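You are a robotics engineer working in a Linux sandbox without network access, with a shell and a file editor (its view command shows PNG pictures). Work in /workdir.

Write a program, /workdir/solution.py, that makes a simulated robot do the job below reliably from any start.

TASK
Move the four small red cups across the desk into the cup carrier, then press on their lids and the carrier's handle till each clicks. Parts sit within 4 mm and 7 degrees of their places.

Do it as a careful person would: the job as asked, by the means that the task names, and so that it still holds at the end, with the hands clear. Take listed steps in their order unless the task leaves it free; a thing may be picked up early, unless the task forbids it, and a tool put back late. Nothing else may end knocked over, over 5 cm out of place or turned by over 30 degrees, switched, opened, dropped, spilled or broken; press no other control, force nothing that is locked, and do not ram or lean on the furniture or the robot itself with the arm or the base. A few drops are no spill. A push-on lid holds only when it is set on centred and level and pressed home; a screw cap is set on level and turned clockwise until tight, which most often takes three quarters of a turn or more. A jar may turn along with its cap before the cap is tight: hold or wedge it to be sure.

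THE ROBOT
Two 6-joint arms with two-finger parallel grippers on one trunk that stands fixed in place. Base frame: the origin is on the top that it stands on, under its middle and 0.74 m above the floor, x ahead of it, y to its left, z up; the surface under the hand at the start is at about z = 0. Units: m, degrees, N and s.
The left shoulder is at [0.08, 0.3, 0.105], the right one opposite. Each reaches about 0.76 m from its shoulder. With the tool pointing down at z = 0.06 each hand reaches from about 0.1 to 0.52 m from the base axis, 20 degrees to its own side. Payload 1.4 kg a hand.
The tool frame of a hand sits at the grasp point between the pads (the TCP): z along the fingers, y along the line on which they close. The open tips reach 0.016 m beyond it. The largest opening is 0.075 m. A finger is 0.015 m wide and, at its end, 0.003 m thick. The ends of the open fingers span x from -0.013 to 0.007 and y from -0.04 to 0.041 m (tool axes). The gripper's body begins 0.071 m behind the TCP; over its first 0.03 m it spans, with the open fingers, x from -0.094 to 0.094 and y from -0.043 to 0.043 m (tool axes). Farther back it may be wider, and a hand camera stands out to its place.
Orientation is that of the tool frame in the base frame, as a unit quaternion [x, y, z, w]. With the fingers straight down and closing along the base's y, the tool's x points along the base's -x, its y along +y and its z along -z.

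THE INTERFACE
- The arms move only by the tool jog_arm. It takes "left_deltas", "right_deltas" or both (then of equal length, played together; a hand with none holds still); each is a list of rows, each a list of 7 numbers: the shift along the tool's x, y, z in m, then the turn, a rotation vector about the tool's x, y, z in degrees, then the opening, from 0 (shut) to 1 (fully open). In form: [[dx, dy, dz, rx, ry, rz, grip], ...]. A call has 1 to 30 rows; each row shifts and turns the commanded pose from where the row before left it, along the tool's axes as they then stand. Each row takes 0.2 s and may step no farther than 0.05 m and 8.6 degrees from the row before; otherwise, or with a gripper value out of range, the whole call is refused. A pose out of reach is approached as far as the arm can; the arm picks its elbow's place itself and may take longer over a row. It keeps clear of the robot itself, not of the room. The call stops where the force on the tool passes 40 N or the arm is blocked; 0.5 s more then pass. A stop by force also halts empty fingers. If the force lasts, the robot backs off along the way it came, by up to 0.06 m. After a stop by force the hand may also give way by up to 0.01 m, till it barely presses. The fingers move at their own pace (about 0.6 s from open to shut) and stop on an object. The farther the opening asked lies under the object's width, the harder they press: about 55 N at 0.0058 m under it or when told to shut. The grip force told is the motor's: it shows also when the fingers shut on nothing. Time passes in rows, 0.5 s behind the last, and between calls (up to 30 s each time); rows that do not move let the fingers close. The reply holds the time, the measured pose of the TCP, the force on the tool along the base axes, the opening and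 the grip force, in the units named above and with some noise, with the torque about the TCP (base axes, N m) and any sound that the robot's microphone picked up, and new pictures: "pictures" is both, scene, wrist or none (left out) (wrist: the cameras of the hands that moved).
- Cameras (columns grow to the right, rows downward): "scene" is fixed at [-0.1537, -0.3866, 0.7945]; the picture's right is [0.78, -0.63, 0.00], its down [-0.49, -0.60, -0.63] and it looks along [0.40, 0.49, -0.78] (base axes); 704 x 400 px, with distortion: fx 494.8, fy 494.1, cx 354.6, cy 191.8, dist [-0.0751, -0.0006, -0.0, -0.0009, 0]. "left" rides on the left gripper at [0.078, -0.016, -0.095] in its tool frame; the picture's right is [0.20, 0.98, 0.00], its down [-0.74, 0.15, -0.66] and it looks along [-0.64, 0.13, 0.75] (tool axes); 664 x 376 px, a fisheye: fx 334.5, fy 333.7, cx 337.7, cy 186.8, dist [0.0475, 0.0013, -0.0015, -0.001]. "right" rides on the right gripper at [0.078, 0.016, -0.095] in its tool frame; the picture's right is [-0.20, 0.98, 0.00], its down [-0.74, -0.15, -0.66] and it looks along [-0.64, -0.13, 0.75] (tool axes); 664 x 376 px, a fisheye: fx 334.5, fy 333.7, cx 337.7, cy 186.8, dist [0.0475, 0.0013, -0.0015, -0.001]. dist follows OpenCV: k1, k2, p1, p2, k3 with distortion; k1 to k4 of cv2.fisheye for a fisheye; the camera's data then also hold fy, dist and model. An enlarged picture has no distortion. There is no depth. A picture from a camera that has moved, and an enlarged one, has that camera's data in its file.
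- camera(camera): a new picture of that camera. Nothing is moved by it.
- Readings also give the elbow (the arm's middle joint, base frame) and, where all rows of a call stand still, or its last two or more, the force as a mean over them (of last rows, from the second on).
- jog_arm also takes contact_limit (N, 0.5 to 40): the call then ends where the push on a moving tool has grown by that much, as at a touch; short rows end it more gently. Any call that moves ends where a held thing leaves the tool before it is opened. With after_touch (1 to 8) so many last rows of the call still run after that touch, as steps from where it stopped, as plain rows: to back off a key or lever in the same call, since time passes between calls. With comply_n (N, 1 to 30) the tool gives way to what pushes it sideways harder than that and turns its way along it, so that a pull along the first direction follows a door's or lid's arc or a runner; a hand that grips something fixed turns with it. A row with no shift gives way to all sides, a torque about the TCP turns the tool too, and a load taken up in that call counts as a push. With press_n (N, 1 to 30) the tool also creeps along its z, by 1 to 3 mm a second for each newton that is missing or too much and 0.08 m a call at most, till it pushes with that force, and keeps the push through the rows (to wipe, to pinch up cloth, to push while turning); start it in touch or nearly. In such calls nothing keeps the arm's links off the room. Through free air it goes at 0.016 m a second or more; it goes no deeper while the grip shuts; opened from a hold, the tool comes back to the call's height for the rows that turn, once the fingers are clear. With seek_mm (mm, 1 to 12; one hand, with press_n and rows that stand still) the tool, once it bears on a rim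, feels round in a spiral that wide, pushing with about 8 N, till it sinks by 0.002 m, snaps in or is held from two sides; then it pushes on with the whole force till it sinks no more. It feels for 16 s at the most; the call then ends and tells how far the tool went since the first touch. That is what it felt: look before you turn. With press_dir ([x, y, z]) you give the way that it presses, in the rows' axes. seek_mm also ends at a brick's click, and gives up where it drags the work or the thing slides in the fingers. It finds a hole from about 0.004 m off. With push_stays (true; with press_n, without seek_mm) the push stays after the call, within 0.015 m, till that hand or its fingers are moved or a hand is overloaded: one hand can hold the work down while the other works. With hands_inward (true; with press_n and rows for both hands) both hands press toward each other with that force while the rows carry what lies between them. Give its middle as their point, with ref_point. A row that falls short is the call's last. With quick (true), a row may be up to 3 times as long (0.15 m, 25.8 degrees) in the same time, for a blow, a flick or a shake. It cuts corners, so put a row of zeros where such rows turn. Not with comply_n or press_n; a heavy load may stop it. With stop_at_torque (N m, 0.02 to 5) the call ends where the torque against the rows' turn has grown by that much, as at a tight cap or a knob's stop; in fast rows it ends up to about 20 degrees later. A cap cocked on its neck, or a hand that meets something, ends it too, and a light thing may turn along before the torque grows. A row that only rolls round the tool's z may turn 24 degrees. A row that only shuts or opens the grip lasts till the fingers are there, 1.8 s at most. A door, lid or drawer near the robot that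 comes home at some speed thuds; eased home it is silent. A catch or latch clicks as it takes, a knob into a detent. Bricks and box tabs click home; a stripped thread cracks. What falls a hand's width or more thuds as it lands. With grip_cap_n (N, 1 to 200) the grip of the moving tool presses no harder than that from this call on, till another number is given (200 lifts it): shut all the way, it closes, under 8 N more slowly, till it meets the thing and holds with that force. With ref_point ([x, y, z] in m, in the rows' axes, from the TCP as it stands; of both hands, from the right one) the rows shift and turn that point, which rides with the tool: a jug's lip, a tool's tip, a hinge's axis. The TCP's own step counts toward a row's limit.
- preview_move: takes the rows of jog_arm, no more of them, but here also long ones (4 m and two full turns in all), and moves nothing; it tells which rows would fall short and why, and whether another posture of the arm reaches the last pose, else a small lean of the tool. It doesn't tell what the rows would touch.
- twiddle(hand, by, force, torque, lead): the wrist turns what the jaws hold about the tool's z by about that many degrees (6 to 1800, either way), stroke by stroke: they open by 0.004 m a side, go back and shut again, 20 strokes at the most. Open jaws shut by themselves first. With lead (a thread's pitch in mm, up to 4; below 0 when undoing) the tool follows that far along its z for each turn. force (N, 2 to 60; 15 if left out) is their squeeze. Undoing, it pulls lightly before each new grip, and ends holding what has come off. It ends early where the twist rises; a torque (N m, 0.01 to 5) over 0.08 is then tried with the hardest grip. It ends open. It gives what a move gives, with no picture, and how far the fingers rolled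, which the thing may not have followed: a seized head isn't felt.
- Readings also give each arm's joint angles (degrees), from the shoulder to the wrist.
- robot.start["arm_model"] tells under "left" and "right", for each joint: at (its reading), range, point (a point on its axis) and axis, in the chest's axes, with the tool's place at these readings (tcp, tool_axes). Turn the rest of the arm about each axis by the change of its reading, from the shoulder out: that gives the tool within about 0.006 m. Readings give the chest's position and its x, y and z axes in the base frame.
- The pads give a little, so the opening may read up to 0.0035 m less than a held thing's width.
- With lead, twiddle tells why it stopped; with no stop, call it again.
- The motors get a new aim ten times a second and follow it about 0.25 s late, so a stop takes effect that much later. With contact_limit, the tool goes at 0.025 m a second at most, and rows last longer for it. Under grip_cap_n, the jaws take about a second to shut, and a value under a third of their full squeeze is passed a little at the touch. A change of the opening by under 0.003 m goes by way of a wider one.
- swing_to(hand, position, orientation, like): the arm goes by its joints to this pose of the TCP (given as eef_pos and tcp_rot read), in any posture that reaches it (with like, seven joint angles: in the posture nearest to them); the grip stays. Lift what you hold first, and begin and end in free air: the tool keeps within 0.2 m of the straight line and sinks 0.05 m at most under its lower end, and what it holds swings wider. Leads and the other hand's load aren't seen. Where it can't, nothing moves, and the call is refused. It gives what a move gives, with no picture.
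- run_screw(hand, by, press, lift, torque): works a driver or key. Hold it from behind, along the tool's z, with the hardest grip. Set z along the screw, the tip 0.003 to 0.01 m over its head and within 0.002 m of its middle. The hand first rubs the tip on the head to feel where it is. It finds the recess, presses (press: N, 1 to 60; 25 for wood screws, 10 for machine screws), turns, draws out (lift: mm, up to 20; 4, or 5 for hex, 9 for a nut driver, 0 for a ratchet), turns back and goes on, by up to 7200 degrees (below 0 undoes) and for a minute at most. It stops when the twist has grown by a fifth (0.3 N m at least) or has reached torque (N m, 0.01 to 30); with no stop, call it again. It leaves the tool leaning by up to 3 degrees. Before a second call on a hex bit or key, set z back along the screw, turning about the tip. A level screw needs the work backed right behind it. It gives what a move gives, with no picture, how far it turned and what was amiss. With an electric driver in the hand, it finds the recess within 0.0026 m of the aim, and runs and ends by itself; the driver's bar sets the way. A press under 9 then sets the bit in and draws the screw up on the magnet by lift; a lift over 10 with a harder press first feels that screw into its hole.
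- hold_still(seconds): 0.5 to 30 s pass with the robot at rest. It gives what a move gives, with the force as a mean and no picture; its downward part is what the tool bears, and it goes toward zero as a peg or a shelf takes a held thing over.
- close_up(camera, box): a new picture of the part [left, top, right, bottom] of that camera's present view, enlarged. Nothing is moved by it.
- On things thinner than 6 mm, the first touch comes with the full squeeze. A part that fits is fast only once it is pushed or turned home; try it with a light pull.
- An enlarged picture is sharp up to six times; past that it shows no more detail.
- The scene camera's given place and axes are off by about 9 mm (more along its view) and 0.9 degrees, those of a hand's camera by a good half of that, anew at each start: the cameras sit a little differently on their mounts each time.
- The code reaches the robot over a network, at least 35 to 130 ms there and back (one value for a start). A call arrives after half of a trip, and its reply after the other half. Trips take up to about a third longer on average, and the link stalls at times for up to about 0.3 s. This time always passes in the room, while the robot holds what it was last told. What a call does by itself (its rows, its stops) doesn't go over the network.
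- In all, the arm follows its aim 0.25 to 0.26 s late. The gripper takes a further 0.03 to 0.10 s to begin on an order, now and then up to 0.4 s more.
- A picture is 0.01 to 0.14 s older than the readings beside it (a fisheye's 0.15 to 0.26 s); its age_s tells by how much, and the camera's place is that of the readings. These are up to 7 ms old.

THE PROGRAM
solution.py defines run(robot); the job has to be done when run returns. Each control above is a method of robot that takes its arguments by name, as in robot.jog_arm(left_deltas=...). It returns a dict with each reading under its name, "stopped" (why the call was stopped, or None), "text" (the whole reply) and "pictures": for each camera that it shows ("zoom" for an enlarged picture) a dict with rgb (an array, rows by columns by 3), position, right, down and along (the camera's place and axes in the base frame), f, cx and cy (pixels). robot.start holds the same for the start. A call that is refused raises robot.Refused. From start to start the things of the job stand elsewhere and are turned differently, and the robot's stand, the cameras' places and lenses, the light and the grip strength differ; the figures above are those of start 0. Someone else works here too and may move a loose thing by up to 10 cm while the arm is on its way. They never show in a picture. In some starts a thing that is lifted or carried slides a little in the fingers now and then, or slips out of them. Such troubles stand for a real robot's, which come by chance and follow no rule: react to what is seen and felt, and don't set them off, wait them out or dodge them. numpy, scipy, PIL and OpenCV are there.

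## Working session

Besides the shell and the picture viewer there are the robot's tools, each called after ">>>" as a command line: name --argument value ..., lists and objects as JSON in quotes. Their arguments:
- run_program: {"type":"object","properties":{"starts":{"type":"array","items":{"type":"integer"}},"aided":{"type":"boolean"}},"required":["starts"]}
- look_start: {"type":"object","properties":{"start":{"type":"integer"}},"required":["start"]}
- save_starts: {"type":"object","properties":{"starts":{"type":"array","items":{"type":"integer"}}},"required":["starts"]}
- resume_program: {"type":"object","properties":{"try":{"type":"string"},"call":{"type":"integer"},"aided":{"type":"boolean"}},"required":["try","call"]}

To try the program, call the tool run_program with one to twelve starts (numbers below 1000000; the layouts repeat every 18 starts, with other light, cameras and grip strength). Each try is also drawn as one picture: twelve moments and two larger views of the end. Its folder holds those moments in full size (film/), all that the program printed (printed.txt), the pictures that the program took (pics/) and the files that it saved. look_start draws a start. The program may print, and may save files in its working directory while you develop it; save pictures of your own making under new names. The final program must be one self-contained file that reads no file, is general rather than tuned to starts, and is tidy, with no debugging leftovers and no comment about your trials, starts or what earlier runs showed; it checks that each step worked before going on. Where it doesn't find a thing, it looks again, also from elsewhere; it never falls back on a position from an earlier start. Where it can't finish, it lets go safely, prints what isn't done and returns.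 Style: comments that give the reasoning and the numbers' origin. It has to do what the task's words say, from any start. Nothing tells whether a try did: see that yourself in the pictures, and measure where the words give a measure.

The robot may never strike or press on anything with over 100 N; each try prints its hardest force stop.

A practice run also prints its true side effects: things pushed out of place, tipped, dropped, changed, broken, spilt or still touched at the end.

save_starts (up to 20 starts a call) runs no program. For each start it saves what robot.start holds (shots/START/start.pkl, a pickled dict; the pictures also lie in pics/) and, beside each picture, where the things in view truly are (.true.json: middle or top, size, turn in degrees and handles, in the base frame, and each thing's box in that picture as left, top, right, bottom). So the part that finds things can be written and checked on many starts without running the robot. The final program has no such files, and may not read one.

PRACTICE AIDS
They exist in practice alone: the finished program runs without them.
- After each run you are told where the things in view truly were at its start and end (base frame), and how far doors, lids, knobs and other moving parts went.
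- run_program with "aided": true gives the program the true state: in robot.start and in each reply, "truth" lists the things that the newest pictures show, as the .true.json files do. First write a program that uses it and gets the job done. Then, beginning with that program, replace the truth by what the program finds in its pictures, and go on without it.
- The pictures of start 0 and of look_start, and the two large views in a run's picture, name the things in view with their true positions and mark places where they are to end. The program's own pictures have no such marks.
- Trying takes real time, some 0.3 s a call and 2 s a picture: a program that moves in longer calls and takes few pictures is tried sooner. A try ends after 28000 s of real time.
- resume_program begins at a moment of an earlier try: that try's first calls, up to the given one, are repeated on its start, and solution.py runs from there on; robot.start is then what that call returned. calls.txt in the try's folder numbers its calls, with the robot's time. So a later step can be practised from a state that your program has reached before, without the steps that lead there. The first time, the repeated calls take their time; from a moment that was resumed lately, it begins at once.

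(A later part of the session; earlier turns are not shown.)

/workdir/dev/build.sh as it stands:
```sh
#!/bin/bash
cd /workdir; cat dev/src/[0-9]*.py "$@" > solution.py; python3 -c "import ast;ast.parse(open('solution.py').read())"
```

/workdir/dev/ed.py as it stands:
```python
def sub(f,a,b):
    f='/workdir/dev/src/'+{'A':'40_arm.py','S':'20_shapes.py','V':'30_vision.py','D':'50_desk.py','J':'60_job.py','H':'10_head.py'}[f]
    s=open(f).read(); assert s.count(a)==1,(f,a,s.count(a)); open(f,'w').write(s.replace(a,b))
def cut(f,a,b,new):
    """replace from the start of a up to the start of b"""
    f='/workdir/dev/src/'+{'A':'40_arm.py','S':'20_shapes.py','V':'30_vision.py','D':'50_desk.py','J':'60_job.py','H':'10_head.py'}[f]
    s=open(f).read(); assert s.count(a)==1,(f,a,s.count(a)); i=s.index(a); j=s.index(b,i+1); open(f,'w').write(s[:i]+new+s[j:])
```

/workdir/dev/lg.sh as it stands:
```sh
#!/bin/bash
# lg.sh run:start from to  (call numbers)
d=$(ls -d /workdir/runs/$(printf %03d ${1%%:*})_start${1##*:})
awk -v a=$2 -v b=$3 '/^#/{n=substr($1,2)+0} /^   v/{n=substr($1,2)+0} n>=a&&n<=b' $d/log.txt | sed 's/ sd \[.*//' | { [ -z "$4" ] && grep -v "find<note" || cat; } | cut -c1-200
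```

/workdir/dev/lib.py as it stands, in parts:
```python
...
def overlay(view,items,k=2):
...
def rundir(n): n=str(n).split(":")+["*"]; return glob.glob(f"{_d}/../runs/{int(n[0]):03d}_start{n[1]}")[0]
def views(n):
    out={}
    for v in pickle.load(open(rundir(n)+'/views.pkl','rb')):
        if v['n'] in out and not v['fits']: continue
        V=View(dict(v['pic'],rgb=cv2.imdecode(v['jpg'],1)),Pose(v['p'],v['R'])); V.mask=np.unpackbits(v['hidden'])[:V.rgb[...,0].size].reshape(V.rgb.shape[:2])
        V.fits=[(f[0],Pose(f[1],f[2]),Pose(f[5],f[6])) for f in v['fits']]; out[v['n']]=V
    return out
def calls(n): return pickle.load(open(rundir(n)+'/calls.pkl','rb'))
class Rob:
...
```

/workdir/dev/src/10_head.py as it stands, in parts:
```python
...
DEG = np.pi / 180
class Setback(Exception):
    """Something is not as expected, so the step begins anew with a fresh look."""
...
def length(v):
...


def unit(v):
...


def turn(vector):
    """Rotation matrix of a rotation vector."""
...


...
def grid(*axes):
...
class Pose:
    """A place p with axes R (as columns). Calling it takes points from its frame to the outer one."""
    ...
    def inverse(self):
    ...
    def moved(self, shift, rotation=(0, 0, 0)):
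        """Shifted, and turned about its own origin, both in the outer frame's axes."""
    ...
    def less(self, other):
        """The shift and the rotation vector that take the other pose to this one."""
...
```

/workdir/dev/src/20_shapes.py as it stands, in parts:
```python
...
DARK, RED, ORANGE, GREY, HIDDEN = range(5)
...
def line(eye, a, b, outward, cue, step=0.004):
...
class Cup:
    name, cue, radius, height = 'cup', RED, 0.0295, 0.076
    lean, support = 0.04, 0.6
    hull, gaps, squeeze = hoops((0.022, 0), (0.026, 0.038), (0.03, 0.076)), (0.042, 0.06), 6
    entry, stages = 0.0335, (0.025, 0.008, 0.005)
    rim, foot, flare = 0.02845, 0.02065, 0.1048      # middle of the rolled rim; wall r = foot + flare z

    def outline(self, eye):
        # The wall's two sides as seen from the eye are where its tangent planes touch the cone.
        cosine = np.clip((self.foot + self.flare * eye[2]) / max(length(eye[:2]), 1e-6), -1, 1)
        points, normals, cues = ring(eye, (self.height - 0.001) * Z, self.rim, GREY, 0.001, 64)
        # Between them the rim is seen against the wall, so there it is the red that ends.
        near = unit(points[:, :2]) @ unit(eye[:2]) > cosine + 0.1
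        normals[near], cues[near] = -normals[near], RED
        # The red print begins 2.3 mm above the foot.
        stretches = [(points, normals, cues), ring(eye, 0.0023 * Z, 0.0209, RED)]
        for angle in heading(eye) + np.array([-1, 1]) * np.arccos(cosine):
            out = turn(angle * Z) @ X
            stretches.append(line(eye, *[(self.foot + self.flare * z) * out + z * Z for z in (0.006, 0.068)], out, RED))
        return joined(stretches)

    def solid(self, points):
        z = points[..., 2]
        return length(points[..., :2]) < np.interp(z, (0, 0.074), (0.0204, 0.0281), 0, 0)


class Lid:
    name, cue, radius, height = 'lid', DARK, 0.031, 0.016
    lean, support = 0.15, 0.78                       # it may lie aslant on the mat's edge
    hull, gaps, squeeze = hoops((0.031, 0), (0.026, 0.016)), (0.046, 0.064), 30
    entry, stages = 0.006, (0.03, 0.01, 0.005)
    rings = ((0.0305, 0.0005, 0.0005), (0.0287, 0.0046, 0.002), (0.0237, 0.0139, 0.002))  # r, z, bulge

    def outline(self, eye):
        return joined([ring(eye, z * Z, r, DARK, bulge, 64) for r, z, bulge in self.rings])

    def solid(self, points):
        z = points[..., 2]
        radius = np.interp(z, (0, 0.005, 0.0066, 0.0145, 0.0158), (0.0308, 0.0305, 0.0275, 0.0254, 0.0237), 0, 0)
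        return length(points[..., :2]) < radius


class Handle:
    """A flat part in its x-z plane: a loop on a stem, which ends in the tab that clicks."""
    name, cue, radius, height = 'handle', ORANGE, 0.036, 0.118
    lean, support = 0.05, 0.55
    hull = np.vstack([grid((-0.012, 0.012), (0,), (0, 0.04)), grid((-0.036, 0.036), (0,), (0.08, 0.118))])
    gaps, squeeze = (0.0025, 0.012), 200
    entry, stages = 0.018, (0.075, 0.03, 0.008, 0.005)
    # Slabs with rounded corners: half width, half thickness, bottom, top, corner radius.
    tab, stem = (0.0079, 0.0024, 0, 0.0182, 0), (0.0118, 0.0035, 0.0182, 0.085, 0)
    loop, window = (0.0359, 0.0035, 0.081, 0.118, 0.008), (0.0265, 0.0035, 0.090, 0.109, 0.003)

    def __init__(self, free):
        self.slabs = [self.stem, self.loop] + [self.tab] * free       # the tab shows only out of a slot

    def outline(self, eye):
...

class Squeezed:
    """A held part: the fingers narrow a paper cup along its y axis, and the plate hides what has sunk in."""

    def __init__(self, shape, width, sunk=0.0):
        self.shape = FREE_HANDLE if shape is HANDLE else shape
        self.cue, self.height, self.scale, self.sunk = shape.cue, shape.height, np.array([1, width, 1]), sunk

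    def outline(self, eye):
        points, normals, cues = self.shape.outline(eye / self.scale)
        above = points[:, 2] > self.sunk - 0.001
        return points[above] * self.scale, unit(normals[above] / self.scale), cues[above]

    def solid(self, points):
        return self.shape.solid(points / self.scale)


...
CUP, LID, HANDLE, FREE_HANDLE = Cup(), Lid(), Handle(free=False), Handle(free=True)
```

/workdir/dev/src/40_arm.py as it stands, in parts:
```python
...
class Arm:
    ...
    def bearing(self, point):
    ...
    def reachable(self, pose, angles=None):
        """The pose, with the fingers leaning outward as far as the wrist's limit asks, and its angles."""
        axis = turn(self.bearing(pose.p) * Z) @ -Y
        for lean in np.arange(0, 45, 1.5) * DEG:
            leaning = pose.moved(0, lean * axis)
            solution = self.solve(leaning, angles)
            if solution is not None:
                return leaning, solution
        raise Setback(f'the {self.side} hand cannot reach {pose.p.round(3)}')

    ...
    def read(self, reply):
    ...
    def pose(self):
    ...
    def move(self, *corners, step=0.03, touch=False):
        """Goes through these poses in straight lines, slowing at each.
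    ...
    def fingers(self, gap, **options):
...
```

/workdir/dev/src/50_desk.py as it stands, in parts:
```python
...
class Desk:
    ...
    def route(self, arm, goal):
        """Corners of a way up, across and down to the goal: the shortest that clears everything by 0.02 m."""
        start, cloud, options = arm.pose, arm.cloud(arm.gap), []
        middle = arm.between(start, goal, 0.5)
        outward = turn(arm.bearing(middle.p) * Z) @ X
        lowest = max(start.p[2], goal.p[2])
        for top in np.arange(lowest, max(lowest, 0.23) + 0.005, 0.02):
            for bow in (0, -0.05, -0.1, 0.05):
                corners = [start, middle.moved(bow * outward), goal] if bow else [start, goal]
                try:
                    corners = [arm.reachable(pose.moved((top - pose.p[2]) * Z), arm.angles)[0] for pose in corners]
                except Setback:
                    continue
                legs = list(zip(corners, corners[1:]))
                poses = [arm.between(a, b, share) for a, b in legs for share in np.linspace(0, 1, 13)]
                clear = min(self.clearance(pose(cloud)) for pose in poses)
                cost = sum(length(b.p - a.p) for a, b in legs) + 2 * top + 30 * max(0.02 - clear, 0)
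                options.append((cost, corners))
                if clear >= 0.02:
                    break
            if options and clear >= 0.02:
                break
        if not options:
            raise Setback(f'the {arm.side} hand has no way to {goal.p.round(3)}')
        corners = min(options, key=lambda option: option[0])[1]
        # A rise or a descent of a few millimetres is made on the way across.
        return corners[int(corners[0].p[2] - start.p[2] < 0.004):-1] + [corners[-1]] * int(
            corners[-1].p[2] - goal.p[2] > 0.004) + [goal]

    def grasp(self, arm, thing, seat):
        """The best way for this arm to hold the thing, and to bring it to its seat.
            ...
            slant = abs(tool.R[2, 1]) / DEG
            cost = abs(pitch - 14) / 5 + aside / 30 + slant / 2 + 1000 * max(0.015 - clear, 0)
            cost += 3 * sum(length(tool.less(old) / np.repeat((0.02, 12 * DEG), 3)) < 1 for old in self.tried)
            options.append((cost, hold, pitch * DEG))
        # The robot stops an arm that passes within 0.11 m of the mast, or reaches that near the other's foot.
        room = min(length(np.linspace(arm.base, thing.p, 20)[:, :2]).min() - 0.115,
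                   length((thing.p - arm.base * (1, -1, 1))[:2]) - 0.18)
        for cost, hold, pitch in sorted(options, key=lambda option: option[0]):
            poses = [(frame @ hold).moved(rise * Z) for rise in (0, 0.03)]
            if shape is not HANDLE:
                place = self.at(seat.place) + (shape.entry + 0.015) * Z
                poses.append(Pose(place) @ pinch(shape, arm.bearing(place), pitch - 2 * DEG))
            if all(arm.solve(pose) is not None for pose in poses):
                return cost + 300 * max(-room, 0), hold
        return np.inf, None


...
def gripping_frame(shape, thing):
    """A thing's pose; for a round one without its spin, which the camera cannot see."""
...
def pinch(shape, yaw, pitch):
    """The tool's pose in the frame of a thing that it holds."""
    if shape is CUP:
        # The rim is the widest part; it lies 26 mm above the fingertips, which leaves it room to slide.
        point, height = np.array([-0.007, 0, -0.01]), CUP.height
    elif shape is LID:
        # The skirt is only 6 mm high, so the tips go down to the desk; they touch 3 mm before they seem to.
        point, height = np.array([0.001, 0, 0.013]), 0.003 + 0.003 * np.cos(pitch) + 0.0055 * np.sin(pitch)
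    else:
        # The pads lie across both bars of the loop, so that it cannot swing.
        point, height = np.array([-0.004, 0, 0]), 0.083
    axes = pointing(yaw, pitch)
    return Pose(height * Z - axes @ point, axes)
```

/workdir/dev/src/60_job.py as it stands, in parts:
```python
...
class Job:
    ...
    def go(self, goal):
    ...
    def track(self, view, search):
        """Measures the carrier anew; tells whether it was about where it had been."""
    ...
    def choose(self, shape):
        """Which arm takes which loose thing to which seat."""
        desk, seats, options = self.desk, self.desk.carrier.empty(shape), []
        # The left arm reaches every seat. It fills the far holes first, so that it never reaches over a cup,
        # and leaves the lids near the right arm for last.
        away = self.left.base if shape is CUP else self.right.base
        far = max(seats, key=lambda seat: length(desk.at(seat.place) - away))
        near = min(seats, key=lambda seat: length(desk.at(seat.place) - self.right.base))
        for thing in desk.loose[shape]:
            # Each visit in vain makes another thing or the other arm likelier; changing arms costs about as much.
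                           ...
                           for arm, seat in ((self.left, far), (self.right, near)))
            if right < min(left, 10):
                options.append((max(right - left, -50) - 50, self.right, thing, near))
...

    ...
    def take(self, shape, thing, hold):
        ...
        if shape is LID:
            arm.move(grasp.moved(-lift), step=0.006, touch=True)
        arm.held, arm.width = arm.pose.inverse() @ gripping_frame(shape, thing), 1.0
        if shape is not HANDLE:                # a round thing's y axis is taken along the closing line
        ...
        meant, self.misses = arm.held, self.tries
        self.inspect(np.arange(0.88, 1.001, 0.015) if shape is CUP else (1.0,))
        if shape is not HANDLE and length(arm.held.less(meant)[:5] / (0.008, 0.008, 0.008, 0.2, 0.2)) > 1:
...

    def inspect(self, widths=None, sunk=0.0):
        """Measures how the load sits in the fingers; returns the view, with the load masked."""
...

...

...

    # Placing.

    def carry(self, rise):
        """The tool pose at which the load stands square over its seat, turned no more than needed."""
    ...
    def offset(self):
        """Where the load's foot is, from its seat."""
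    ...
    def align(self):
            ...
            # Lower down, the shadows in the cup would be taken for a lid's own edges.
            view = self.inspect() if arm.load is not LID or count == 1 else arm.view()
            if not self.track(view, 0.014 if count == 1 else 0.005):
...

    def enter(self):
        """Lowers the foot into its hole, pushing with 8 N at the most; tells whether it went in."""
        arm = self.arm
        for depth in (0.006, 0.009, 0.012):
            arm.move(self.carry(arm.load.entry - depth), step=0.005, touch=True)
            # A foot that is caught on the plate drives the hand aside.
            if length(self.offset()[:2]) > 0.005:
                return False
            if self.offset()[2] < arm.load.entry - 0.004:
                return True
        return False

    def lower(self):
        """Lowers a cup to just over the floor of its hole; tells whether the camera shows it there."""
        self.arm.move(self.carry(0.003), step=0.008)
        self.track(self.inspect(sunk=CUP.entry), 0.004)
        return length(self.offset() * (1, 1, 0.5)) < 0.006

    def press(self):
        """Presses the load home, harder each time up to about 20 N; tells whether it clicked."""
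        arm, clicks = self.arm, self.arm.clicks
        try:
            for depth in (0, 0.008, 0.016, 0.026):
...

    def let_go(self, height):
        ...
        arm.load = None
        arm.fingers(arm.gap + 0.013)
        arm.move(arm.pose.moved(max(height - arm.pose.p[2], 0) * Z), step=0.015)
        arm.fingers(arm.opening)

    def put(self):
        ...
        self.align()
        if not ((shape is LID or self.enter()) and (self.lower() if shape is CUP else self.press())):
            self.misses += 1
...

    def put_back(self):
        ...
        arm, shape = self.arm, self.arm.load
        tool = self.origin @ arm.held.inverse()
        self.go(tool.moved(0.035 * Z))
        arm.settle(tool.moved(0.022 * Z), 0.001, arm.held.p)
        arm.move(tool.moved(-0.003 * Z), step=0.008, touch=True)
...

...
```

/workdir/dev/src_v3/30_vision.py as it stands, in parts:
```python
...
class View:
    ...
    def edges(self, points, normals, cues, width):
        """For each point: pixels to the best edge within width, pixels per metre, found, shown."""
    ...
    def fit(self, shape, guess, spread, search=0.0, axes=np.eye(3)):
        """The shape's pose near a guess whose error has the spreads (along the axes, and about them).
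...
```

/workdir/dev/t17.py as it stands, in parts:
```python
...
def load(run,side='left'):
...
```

View /workdir/dev/a.png

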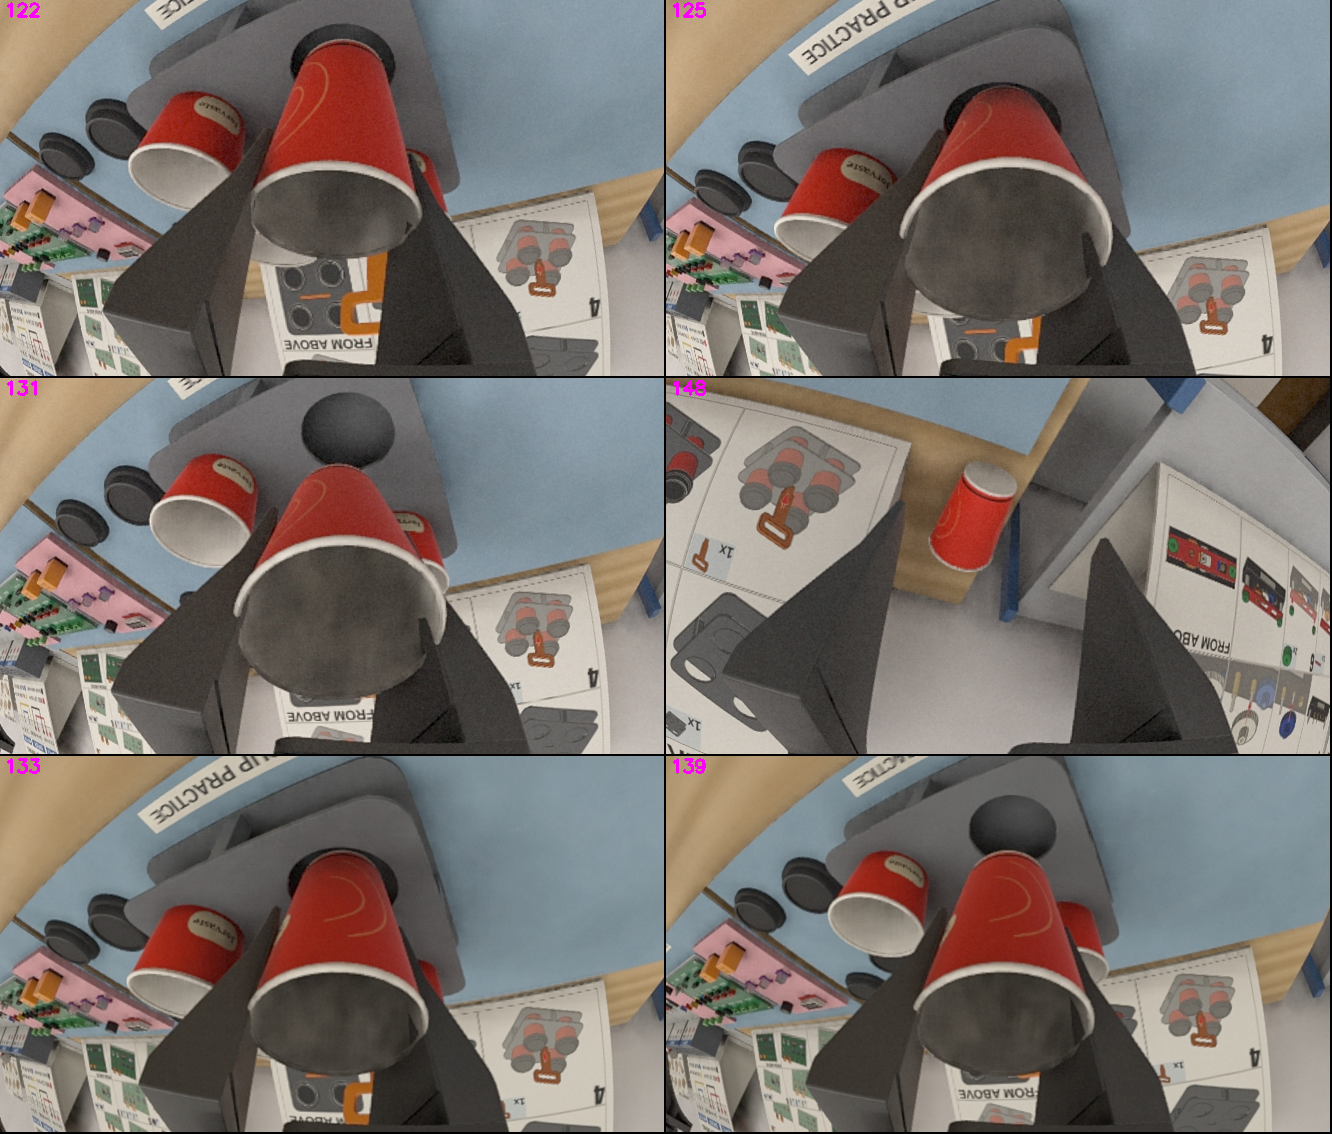

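```bash
cd /workdir/dev; python3 - <<'E'
s=open('lib.py').read()
s=s.replace("        if v['n'] in out and not v['fits']: continue\n","        if v['n'] in out:\n            out[v['n']].fits+=[(f[0],Pose(f[1],f[2]),Pose(f[5],f[6])) for f in v['fits']]; continue\n")
open('lib.py','w').write(s)
E
cat > t21.py <<'E'
from lib import *
from scipy.optimize import least_squares
class Def:
    cue,height=RED,0.076
    def __init__(s,k): s.k=k   # x,y scale at foot, x,y scale at rim
    def sc(s,z):
        t=np.clip(z/0.075,0,1)[...,None]; return np.concatenate([s.k[:2]*(1-t)+s.k[2:]*t,1+0*t],-1)
    def outline(s,eye):
        m=np.r_[(s.k[:2]+s.k[2:])/2,1]; p,n,c=CUP.outline(eye/m); return p*s.sc(p[:,2]),unit(n/m),c
    def solid(s,p): return CUP.solid(p/s.sc(p[...,2]))
ims=[]
for run,ns in (('21:20',(111,122)),('21:19',(128,)),('21:26',None),('19:33',None)):
  V=views(run)
  for n in ns or [n for n in V if sum(f[0]=='Squeezed' for f in V[n].fits)>6][:2]:
    v=V[n]; v.cues[...,HIDDEN]=v.mask; name,p,g=[f for f in v.fits if f[0]=='Squeezed'][0]
    k=np.array([1,0.95,1,0.92]); pose=v.fit(Def(k),g,[0.002]*3+[0.03]*3)
    for width in (4,3,2,2):
        sh=Def(k); P,N,C=v.outline(sh,pose); off,sc,found,shown=v.edges(P,N,C,width); ok=found&shown
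        L=pose.inverse()(P); U=L/sh.sc(L[:,2])
        def res(x):
            q=pose.moved(x[:3],x[3:6]); Q=q(U*Def(k+x[6:]).sc(U[:,2]))
            return np.r_[(off-sc*((Q-P)*N).sum(1))[ok],(q.p-g.p)/0.003,x[3:6]/0.05]
        x=least_squares(res,np.zeros(10),loss='cauchy',f_scale=0.5,x_scale=[1e-3]*3+[1e-2]*7).x; pose=pose.moved(x[:3],x[3:6]); k=k+x[6:]
    print(run,n,'k',k*100,'d',(pose.p-g.p)@g.R*1e3,'rms %.2f'%np.median(np.abs(res(x*0)[:-6])),ok.sum())
    if len(ims)<3: ims.append(overlay(v,[(Def(k),pose)],4)[60:1100,900:1800])
cv2.imwrite('a.png',cv2.resize(np.hstack(ims),None,fx=0.6,fy=0.6,interpolation=cv2.INTER_AREA))
E
python3 t21.py
```

```text
21:20 111 k [104.7  93.3  94.3  92.1] d [ 0.8 -0.6  0.2] rms 0.10 75
21:20 122 k [101.8  92.1  96.6  91.3] d [ 0.1 -0.   0.5] rms 0.14 74
21:19 128 k [ 99.6  89.6 100.9  89.7] d [-0.   0.  -0.1] rms 0.11 68
21:26 31 k [103.   92.7  99.1  92.6] d [ 0.8 -0.4  0.6] rms 0.13 67
21:26 56 k [104.1  94.9  94.9  92.6] d [0.9 0.1 0.9] rms 0.09 70
19:33 25 k [103.6  95.9 101.4  96.2] d [1.5 0.2 0.2] rms 0.09 77
19:33 36 k [ 52.2 102.   96.6  94.4] d [0.7 0.6 0.8] rms 0.22 77
```

```bash
cd /workdir/dev; ./lg.sh 21:30 207 221 | cut -c1-170; ./lg.sh 21:26 168 172 all | cut -c1-170; ./lg.sh 21:19 233 243 | cut -c1-170
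```

```text
#208 371.6 r move<go n5 [298.1,-159.2,70.6] F [-0.8,-1.7,2.2] gap 73.2 0N  err [-1.5,1.1,-0.9] rot [-0.2,0.3,0.3]
   v209 follow<take lid [301.6,-174.4,7.6] d [-1.2,0.6,0.3] tilt [0.1,0.3] yaw 0.0 sup 0.98/0.81 seen 1.00
#210 373.3 r move<settle n4 [298.7,-162.2,52.8] F [-2.0,0.4,1.5] gap 73.2 0N  err [-0.3,-1.6,0.8] rot [0.0,-0.1,-0.0]
   v211 follow<take lid [300.9,-175.4,7.2] d [-0.6,-1.0,-0.4] tilt [-0.1,0.5] yaw 0.0 sup 1.00/0.83 seen 1.00
#212 375.1 r move<settle n4 [299.5,-161.5,38.9] F [-1.0,0.8,3.2] gap 73.2 0N  err [1.0,0.0,1.2] rot [0.2,-0.4,0.1]
   v213 follow<take lid [301.6,-174.7,8.1] d [0.7,0.7,0.9] tilt [0.1,0.2] yaw 0.0 sup 1.00/0.81 seen 1.00
#214 376.9 r move<take n5 [298.8,-161.5,33.3] F [-4.2,0.4,10.2] gap 73.2 0N  err [-0.3,-0.6,6.7] rot [-0.0,0.0,0.1]
#215 383.0 r fingers<take n3 [300.2,-163.3,32.9] F [-2.9,-1.5,9.8] gap 61.8 4N grip_cap_n=6 
#216 384.3 r fingers<take n3 [300.5,-163.3,33.0] F [-2.3,-1.9,10.1] gap 60.2 29N grip_cap_n=30 
#217 385.9 r move<take n5 [298.6,-163.4,58.0] F [1.0,1.2,-2.9] gap 60.2 30N  err [-1.5,-0.5,-2.9] rot [-0.3,1.0,0.0]
   v218 inspect<take held1.000 [295.4,-180.5,33.1] d [-5.9,-3.7,0.0] tilt [0.6,1.3] yaw 27.7 sup 1.00/0.84 seen 0.82
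#219 390.7 r move<go n19 [275.3,112.9,147.5] F [-5.4,-10.9,-5.4] gap 60.2 30N  err [-0.4,-0.5,0.9] rot [-0.2,-0.4,0.2] off [-0.4,0.3,36.9]
   v220 inspect<align held1.000 [284.4,85.5,122.2] d [-0.1,-0.4,0.3] tilt [-0.4,0.1] yaw 59.9 sup 0.91/0.73 seen 0.83
   v220 track<align carrier [324.6,40.3,11.2] d [-3.5,-3.7,0.2] tilt [0.2,0.6] yaw 90.3 sup 0.68/0.40 seen 0.58
#221 392.7 r move<settle n5 [274.6,109.7,124.9] F [5.7,9.9,3.4] gap 60.2 30N  err [-0.1,0.6,-2.3] rot [0.0,0.3,0.1] off [0.6,0.2,13.7]
#168 260.9 l fingers<let_go n3 [238.6,94.2,133.9] F [-0.2,-0.2,-3.6] gap 75.0 0N 
   v169 track<put carrier [279.1,42.3,10.9] d [1.0,0.8,-0.4] tilt [0.2,0.3] yaw 89.7 sup 0.69/0.41 seen 0.91
   v169 sits<put lid [237.2,84.8,82.5] d [0.5,-0.6,-2.3] tilt [0.9,1.9] yaw 89.6 sup 0.65/0.44 seen 1.00
#170 266.6 l move<go n17 [263.6,-174.5,77.5] F [-2.9,7.0,-2.8] gap 75.0 0N  err [3.3,2.1,-2.2] rot [0.7,-0.1,0.2]
   v171 find<note lid [584.3,-97.3,10.4] d [0.3,-1.3,0.4] tilt [3.7,-1.4] yaw -0.0 sup 0.86/0.52 seen 0.44
!! a lid is not where it was fetch<work
#172 268.9 l recover<persist n4 [263.5,-174.7,77.5] F [-1.9,7.0,-2.6] gap 75.0 0N 
#233 386.3 l move<settle n5 [277.5,-41.7,48.5] F [-0.6,-1.3,3.1] gap 75.0 0N  err [-0.0,-0.6,3.2] rot [-0.2,0.1,-0.1]
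   v234 follow<take lid [280.4,-55.8,12.3] d [0.7,0.0,0.0] tilt [-0.5,0.4] yaw -0.0 sup 1.00/0.84 seen 1.00
#235 387.8 l move<settle n4 [277.5,-41.5,32.1] F [0.4,-0.8,2.9] gap 75.0 0N  err [0.2,-0.1,0.7] rot [-0.3,-0.1,0.3]
   v236 follow<take lid [281.0,-55.4,12.5] d [0.6,0.4,0.2] tilt [-0.5,0.3] yaw -0.0 sup 0.99/0.81 seen 1.00
#237 389.5 l move<take n5 [278.1,-40.9,25.8] F [0.6,-1.3,7.2] gap 74.9 0N  err [0.4,0.2,6.1] rot [-0.0,0.1,0.2]
#238 391.7 l fingers<take n3 [279.1,-41.4,25.5] F [-1.1,-0.4,6.3] gap 60.8 10N grip_cap_n=6 
#239 392.8 l fingers<take n3 [279.1,-41.4,25.5] F [-1.5,-1.4,7.0] gap 60.5 28N grip_cap_n=30 
#240 394.4 l move<take n5 [281.2,-43.4,49.6] F [-0.7,0.1,-3.6] gap 60.5 27N  err [2.1,-1.8,-4.0] rot [0.2,-0.2,-0.0]
   v241 inspect<take held1.000 [283.0,-52.5,37.1] d [-1.5,4.1,1.2] tilt [0.4,-1.0] yaw -57.9 sup 0.95/0.80 seen 0.79
#242 398.5 l move<go n16 [370.4,144.7,133.5] F [3.1,-2.3,0.4] gap 60.5 28N  err [-1.0,0.5,-0.9] rot [-0.1,0.6,-0.4] off [0.7,1.3,35.1]
   v243 inspect<align held1.000 [370.2,141.1,120.0] d [-0.2,-0.0,-0.0] tilt [0.2,1.5] yaw -27.6 sup 0.95/0.68 seen 0.77
   v243 track<align carrier [328.3,93.3,11.5] d [0.0,-3.8,-0.2] tilt [-0.1,0.1] yaw 90.6 sup 0.85/0.55 seen 0.55
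```

```bash
cd /workdir/dev; cat > p4.py <<'E'
from ed import *
cut('J','    def inspect(self','    # Placing.','''    def inspect(self, sunk=0.0):
        """Measures how the load sits in the fingers; returns the view, with the load masked."""
        arm, shape = self.arm, self.arm.load
        snapshot = arm.snapshot()
        view, tool = arm.view(snapshot, loaded=False), arm.pose
        # Between flat pads it stays centred; it can slide along them and swing about the closing line.
        # A lid can also ride up one of them.
        spread = (0.003, 0.002, 0.003, 0.06 if shape is LID else 0.02, 0.06, 0.02)

        def best(guesses, widths, search):
            fits = [(view.fit(Squeezed(shape, width, sunk), guess, spread, search, tool.R), width)
                    for guess in guesses for width in widths]
            return max(fits, key=lambda fit: fit[0].merit)

        seen, width = best([tool @ arm.held], shape.widths, 0.005)
        if seen.support < 0.65:
            guesses = [(tool @ Pose(R=turn(angle * DEG * Y)) @ arm.held).moved(slide * Z)
                       for angle, slide in grid(range(-30, 31, 6), (-0.016, 0, 0.016))]
            seen, width = best([best([seen, *guesses], [arm.width], 0.012)[0]], shape.widths, 0)
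        if seen.support < 0.45 or shape is LID and abs(seen.R[:, 2] @ tool.R[:, 1]) > np.sin(8 * DEG):
            self.misses += 2
            raise Setback(f'the {shape.name} does not sit in the fingers as it should')
        arm.held, arm.width = tool.inverse() @ seen, width
        return arm.view(snapshot)

''')
sub('J','self.inspect(np.arange(0.88, 1.001, 0.015) if shape is CUP else (1.0,))','self.inspect()')
sub('S','''    entry, stages = 0.0335, (0.025, 0.008, 0.005)
''','''    entry, stages, widths = 0.0335, (0.025, 0.008, 0.004), np.arange(0.85, 0.99, 0.015)
''')
sub('S','entry, stages = 0.006, (0.03, 0.01, 0.005)','entry, stages, widths = 0.006, (0.03, 0.01, 0.005), (1.0,)')
sub('S','entry, stages = 0.018, (0.075, 0.03, 0.008, 0.005)','entry, stages, widths = 0.018, (0.075, 0.03, 0.008, 0.005), (1.0,)')
sub('J','arm.held, arm.width = arm.pose.inverse() @ gripping_frame(shape, thing), 1.0','arm.held, arm.width = arm.pose.inverse() @ gripping_frame(shape, thing), np.median(shape.widths)')
cut('J','    def enter(self','    def press(self','''    def enter(self):
        """Lowers the handle's tab into its slot, pushing with 8 N at the most; tells whether it went in."""
        for depth in (0.006, 0.009, 0.012):
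            self.arm.move(self.carry(HANDLE.entry - depth), step=0.005, touch=True)
            # A tab that is caught on the plate drives the hand aside.
            if length(self.offset()[:2]) > 0.005:
                return False
            if self.offset()[2] < HANDLE.entry - 0.004:
                return True
        return False

    def lower(self):
        """Lowers a cup into its hole, and on to just over the floor; tells whether it got there."""
        # A cup that is caught slides in the fingers at 3 N, which is lost in the friction: only the camera tells.
        for rise, step in ((CUP.entry - 0.009, 0.005), (0.003, 0.008)):
            self.arm.move(self.carry(rise), step=step)
            self.track(self.inspect(sunk=CUP.entry - rise), 0.004)
            if length(self.offset()[:2]) > 0.005 or self.offset()[2] > rise + 0.006:
                return False
        return True

''')
sub('J','if not ((shape is LID or self.enter()) and (self.lower() if shape is CUP else self.press())):','if not (self.lower() if shape is CUP else (shape is LID or self.enter()) and self.press()):')
cut('J','            if right < min(left, 10):','        if not options:\n            desk.loose','''            # The right arm goes first, since it reaches only the nearer seats.
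            if right < left:
                options.append((right - 10 - 10 * (left == np.inf), self.right, thing, near))
            elif left < np.inf:
                options.append((left + 10 * length(thing.p - self.left.base), self.left, thing, far))
''')
sub('D','poses = [(frame @ hold).moved(rise * Z) for rise in (0, 0.03)]','poses = [(frame @ hold).moved(rise * Z) for rise in (-0.008, 0.03)]')
sub('D','''it lies 26 mm above the fingertips, which leaves it room to slide.
        point, height = np.array([-0.007, 0, -0.01]), CUP.height''','''it lies 23 mm above the fingertips, which leaves it room to slide.
        point, height = np.array([-0.006, 0, -0.007]), CUP.height''')
sub('D','np.array([0.001, 0, 0.013])','np.array([0, 0, 0.013])')
sub('J','arm.move(grasp.moved(-lift), step=0.006, touch=True)','arm.move(grasp.moved(-0.0045 * Z), step=0.006, touch=True)')
sub('J','''        tool = self.origin @ arm.held.inverse()
        self.go(tool.moved(0.035 * Z))
''','''        self.go((self.origin @ arm.held.inverse()).moved(0.035 * Z))
        with suppress(Setback):
            self.inspect()
        tool = self.origin @ arm.held.inverse()
''')
E
python3 p4.py; cat > t22.py <<'E'
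# offline test of inspect on recorded pictures: run n_prev n
from lib import *
import sys
def test(run,n0,n,shape,sunk=0):
    V=views(run); J=Job(Rob(run)); a=J.arm; D=pickle.load(open(rundir(run)+'/views.pkl','rb'))
    for v in D:
        for f in v['fits']:
            if f[0]=='Fingers' and not a.awake: a.mount=Pose(f[1],f[2]).inverse()@Pose(v['p'],v['R']); a.awake=True
    tool0=V[n0].pose@a.mount.inverse(); tool=V[n].pose@a.mount.inverse()
    a.held=tool0.inverse()@[f for f in V[n0].fits if f[0]=='Squeezed'][0][1]; a.load=shape; a.width=0.91
    C=calls(run)[1]; a.read([c[2] for c in C[:n] if c[0]=='jog_arm'][-1]); a.reading=tool
    v=[v for v in D if v['n']==n][0]; pic=dict(v['pic'],rgb=cv2.imdecode(v['jpg'],1))
    a.snapshot=lambda:(pic,tool,a.jacobian,a.gap); old=a.held; t=time.time()
    try: view=J.inspect(sunk)
    except Setback as e: print(run,n,e); return overlay(V[n],[],1)
    f=a.view(loaded=False); s=f.fit(Squeezed(shape,a.width,sunk),tool@a.held,[1e-4]*6)
    print(run,n,'w',a.width,'moved',a.held.less(old)[:3]*1e3,a.held.less(old)[3:]/DEG,'foot',(tool@a.held).p*1e3,'sup',s.support,time.time()-t)
    return overlay(f,[(Squeezed(shape,a.width,sunk),tool@a.held)],1)
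ims=[test('21:20',122,125,CUP,0.006),test('21:20',122,131,CUP),test('21:19',128,133,CUP,0.006),test('21:19',128,139,CUP),test('19:0',63,65,CUP),test('19:0',63,74,CUP,0.006)]
cv2.imwrite('a.png',np.vstack([np.hstack(ims[i:i+2]) for i in (0,2,4)]))
E
python3 t22.py
```

```text
21:20 125 w 0.925 moved [-18.2   1.1 -18.5] [ -0.7 -20.4   0.2] foot [289.4 133.5  41.4] sup 0.9722222222222222 3.603362560272217
21:20 131 w 0.9400000000000001 moved [-19.1   1.3 -18.3] [ -0.7 -20.8   0.2] foot [293.7 127.9  95.7] sup 0.9454545454545454 1.9698684215545654
21:19 133 w 0.91 moved [-13.9   1.5 -18.4] [ -1.  -13.6   0. ] foot [289.2 133.4  42.9] sup 0.918918918918919 3.87483811378479
21:19 139 w 0.925 moved [-15.1   1.6 -17.9] [ -0.8 -14.1   0. ] foot [287.2 133.7  93.5] sup 0.8947368421052632 2.2484254837036133
19:0 65 w 0.925 moved [ 0.3  0.2 16.3] [ 0.4 -1.1 -0.4] foot [227.3 -14.8  64.1] sup 0.8585858585858586 2.436465263366699
19:0 74 w 0.895 moved [36.9 -4.1 -9.1] [ 3.1 30.6 -1.8] foot [215.8  -8.4  48.5] sup 0.9242424242424242 3.5664448738098145
```

```bash
cd /workdir/dev; cat > p5.py <<'E'
from ed import *
sub('A','''        """The pose, with the fingers leaning outward as far as the wrist's limit asks, and its angles."""
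        axis = turn(self.bearing(pose.p) * Z) @ -Y
''','''        """The pose, leaning outward (about the load's foot) as far as the wrist's limit asks, and its angles."""
        axis, pivot = turn(self.bearing(pose.p) * Z) @ -Y, pose(self.held.p) if self.load else pose.p
''')
sub('A','leaning = pose.moved(0, lean * axis)','leaning = Pose(pivot, turn(lean * axis)) @ pose.moved(-pivot)')
sub('J','''        arm.fingers(arm.gap + 0.013)
        arm.move(arm.pose.moved(max(height - arm.pose.p[2], 0) * Z), step=0.015)
        arm.fingers(arm.opening)
''','''        # A last step of only a few millimetres would not be made, so it is made at once.
        gap = arm.gap + 0.013 if arm.gap < 0.057 else arm.opening
        if arm.grip < 1:
            arm.fingers(gap)
        if arm.pose.p[2] < height - 0.01:
            arm.move(arm.pose.moved((height - arm.pose.p[2]) * Z), step=0.015)
        if arm.grip < 1:
            arm.fingers(arm.opening)
''')
E
python3 p5.py; ./build.sh dev/debug.py
```

```text
(no output)
```

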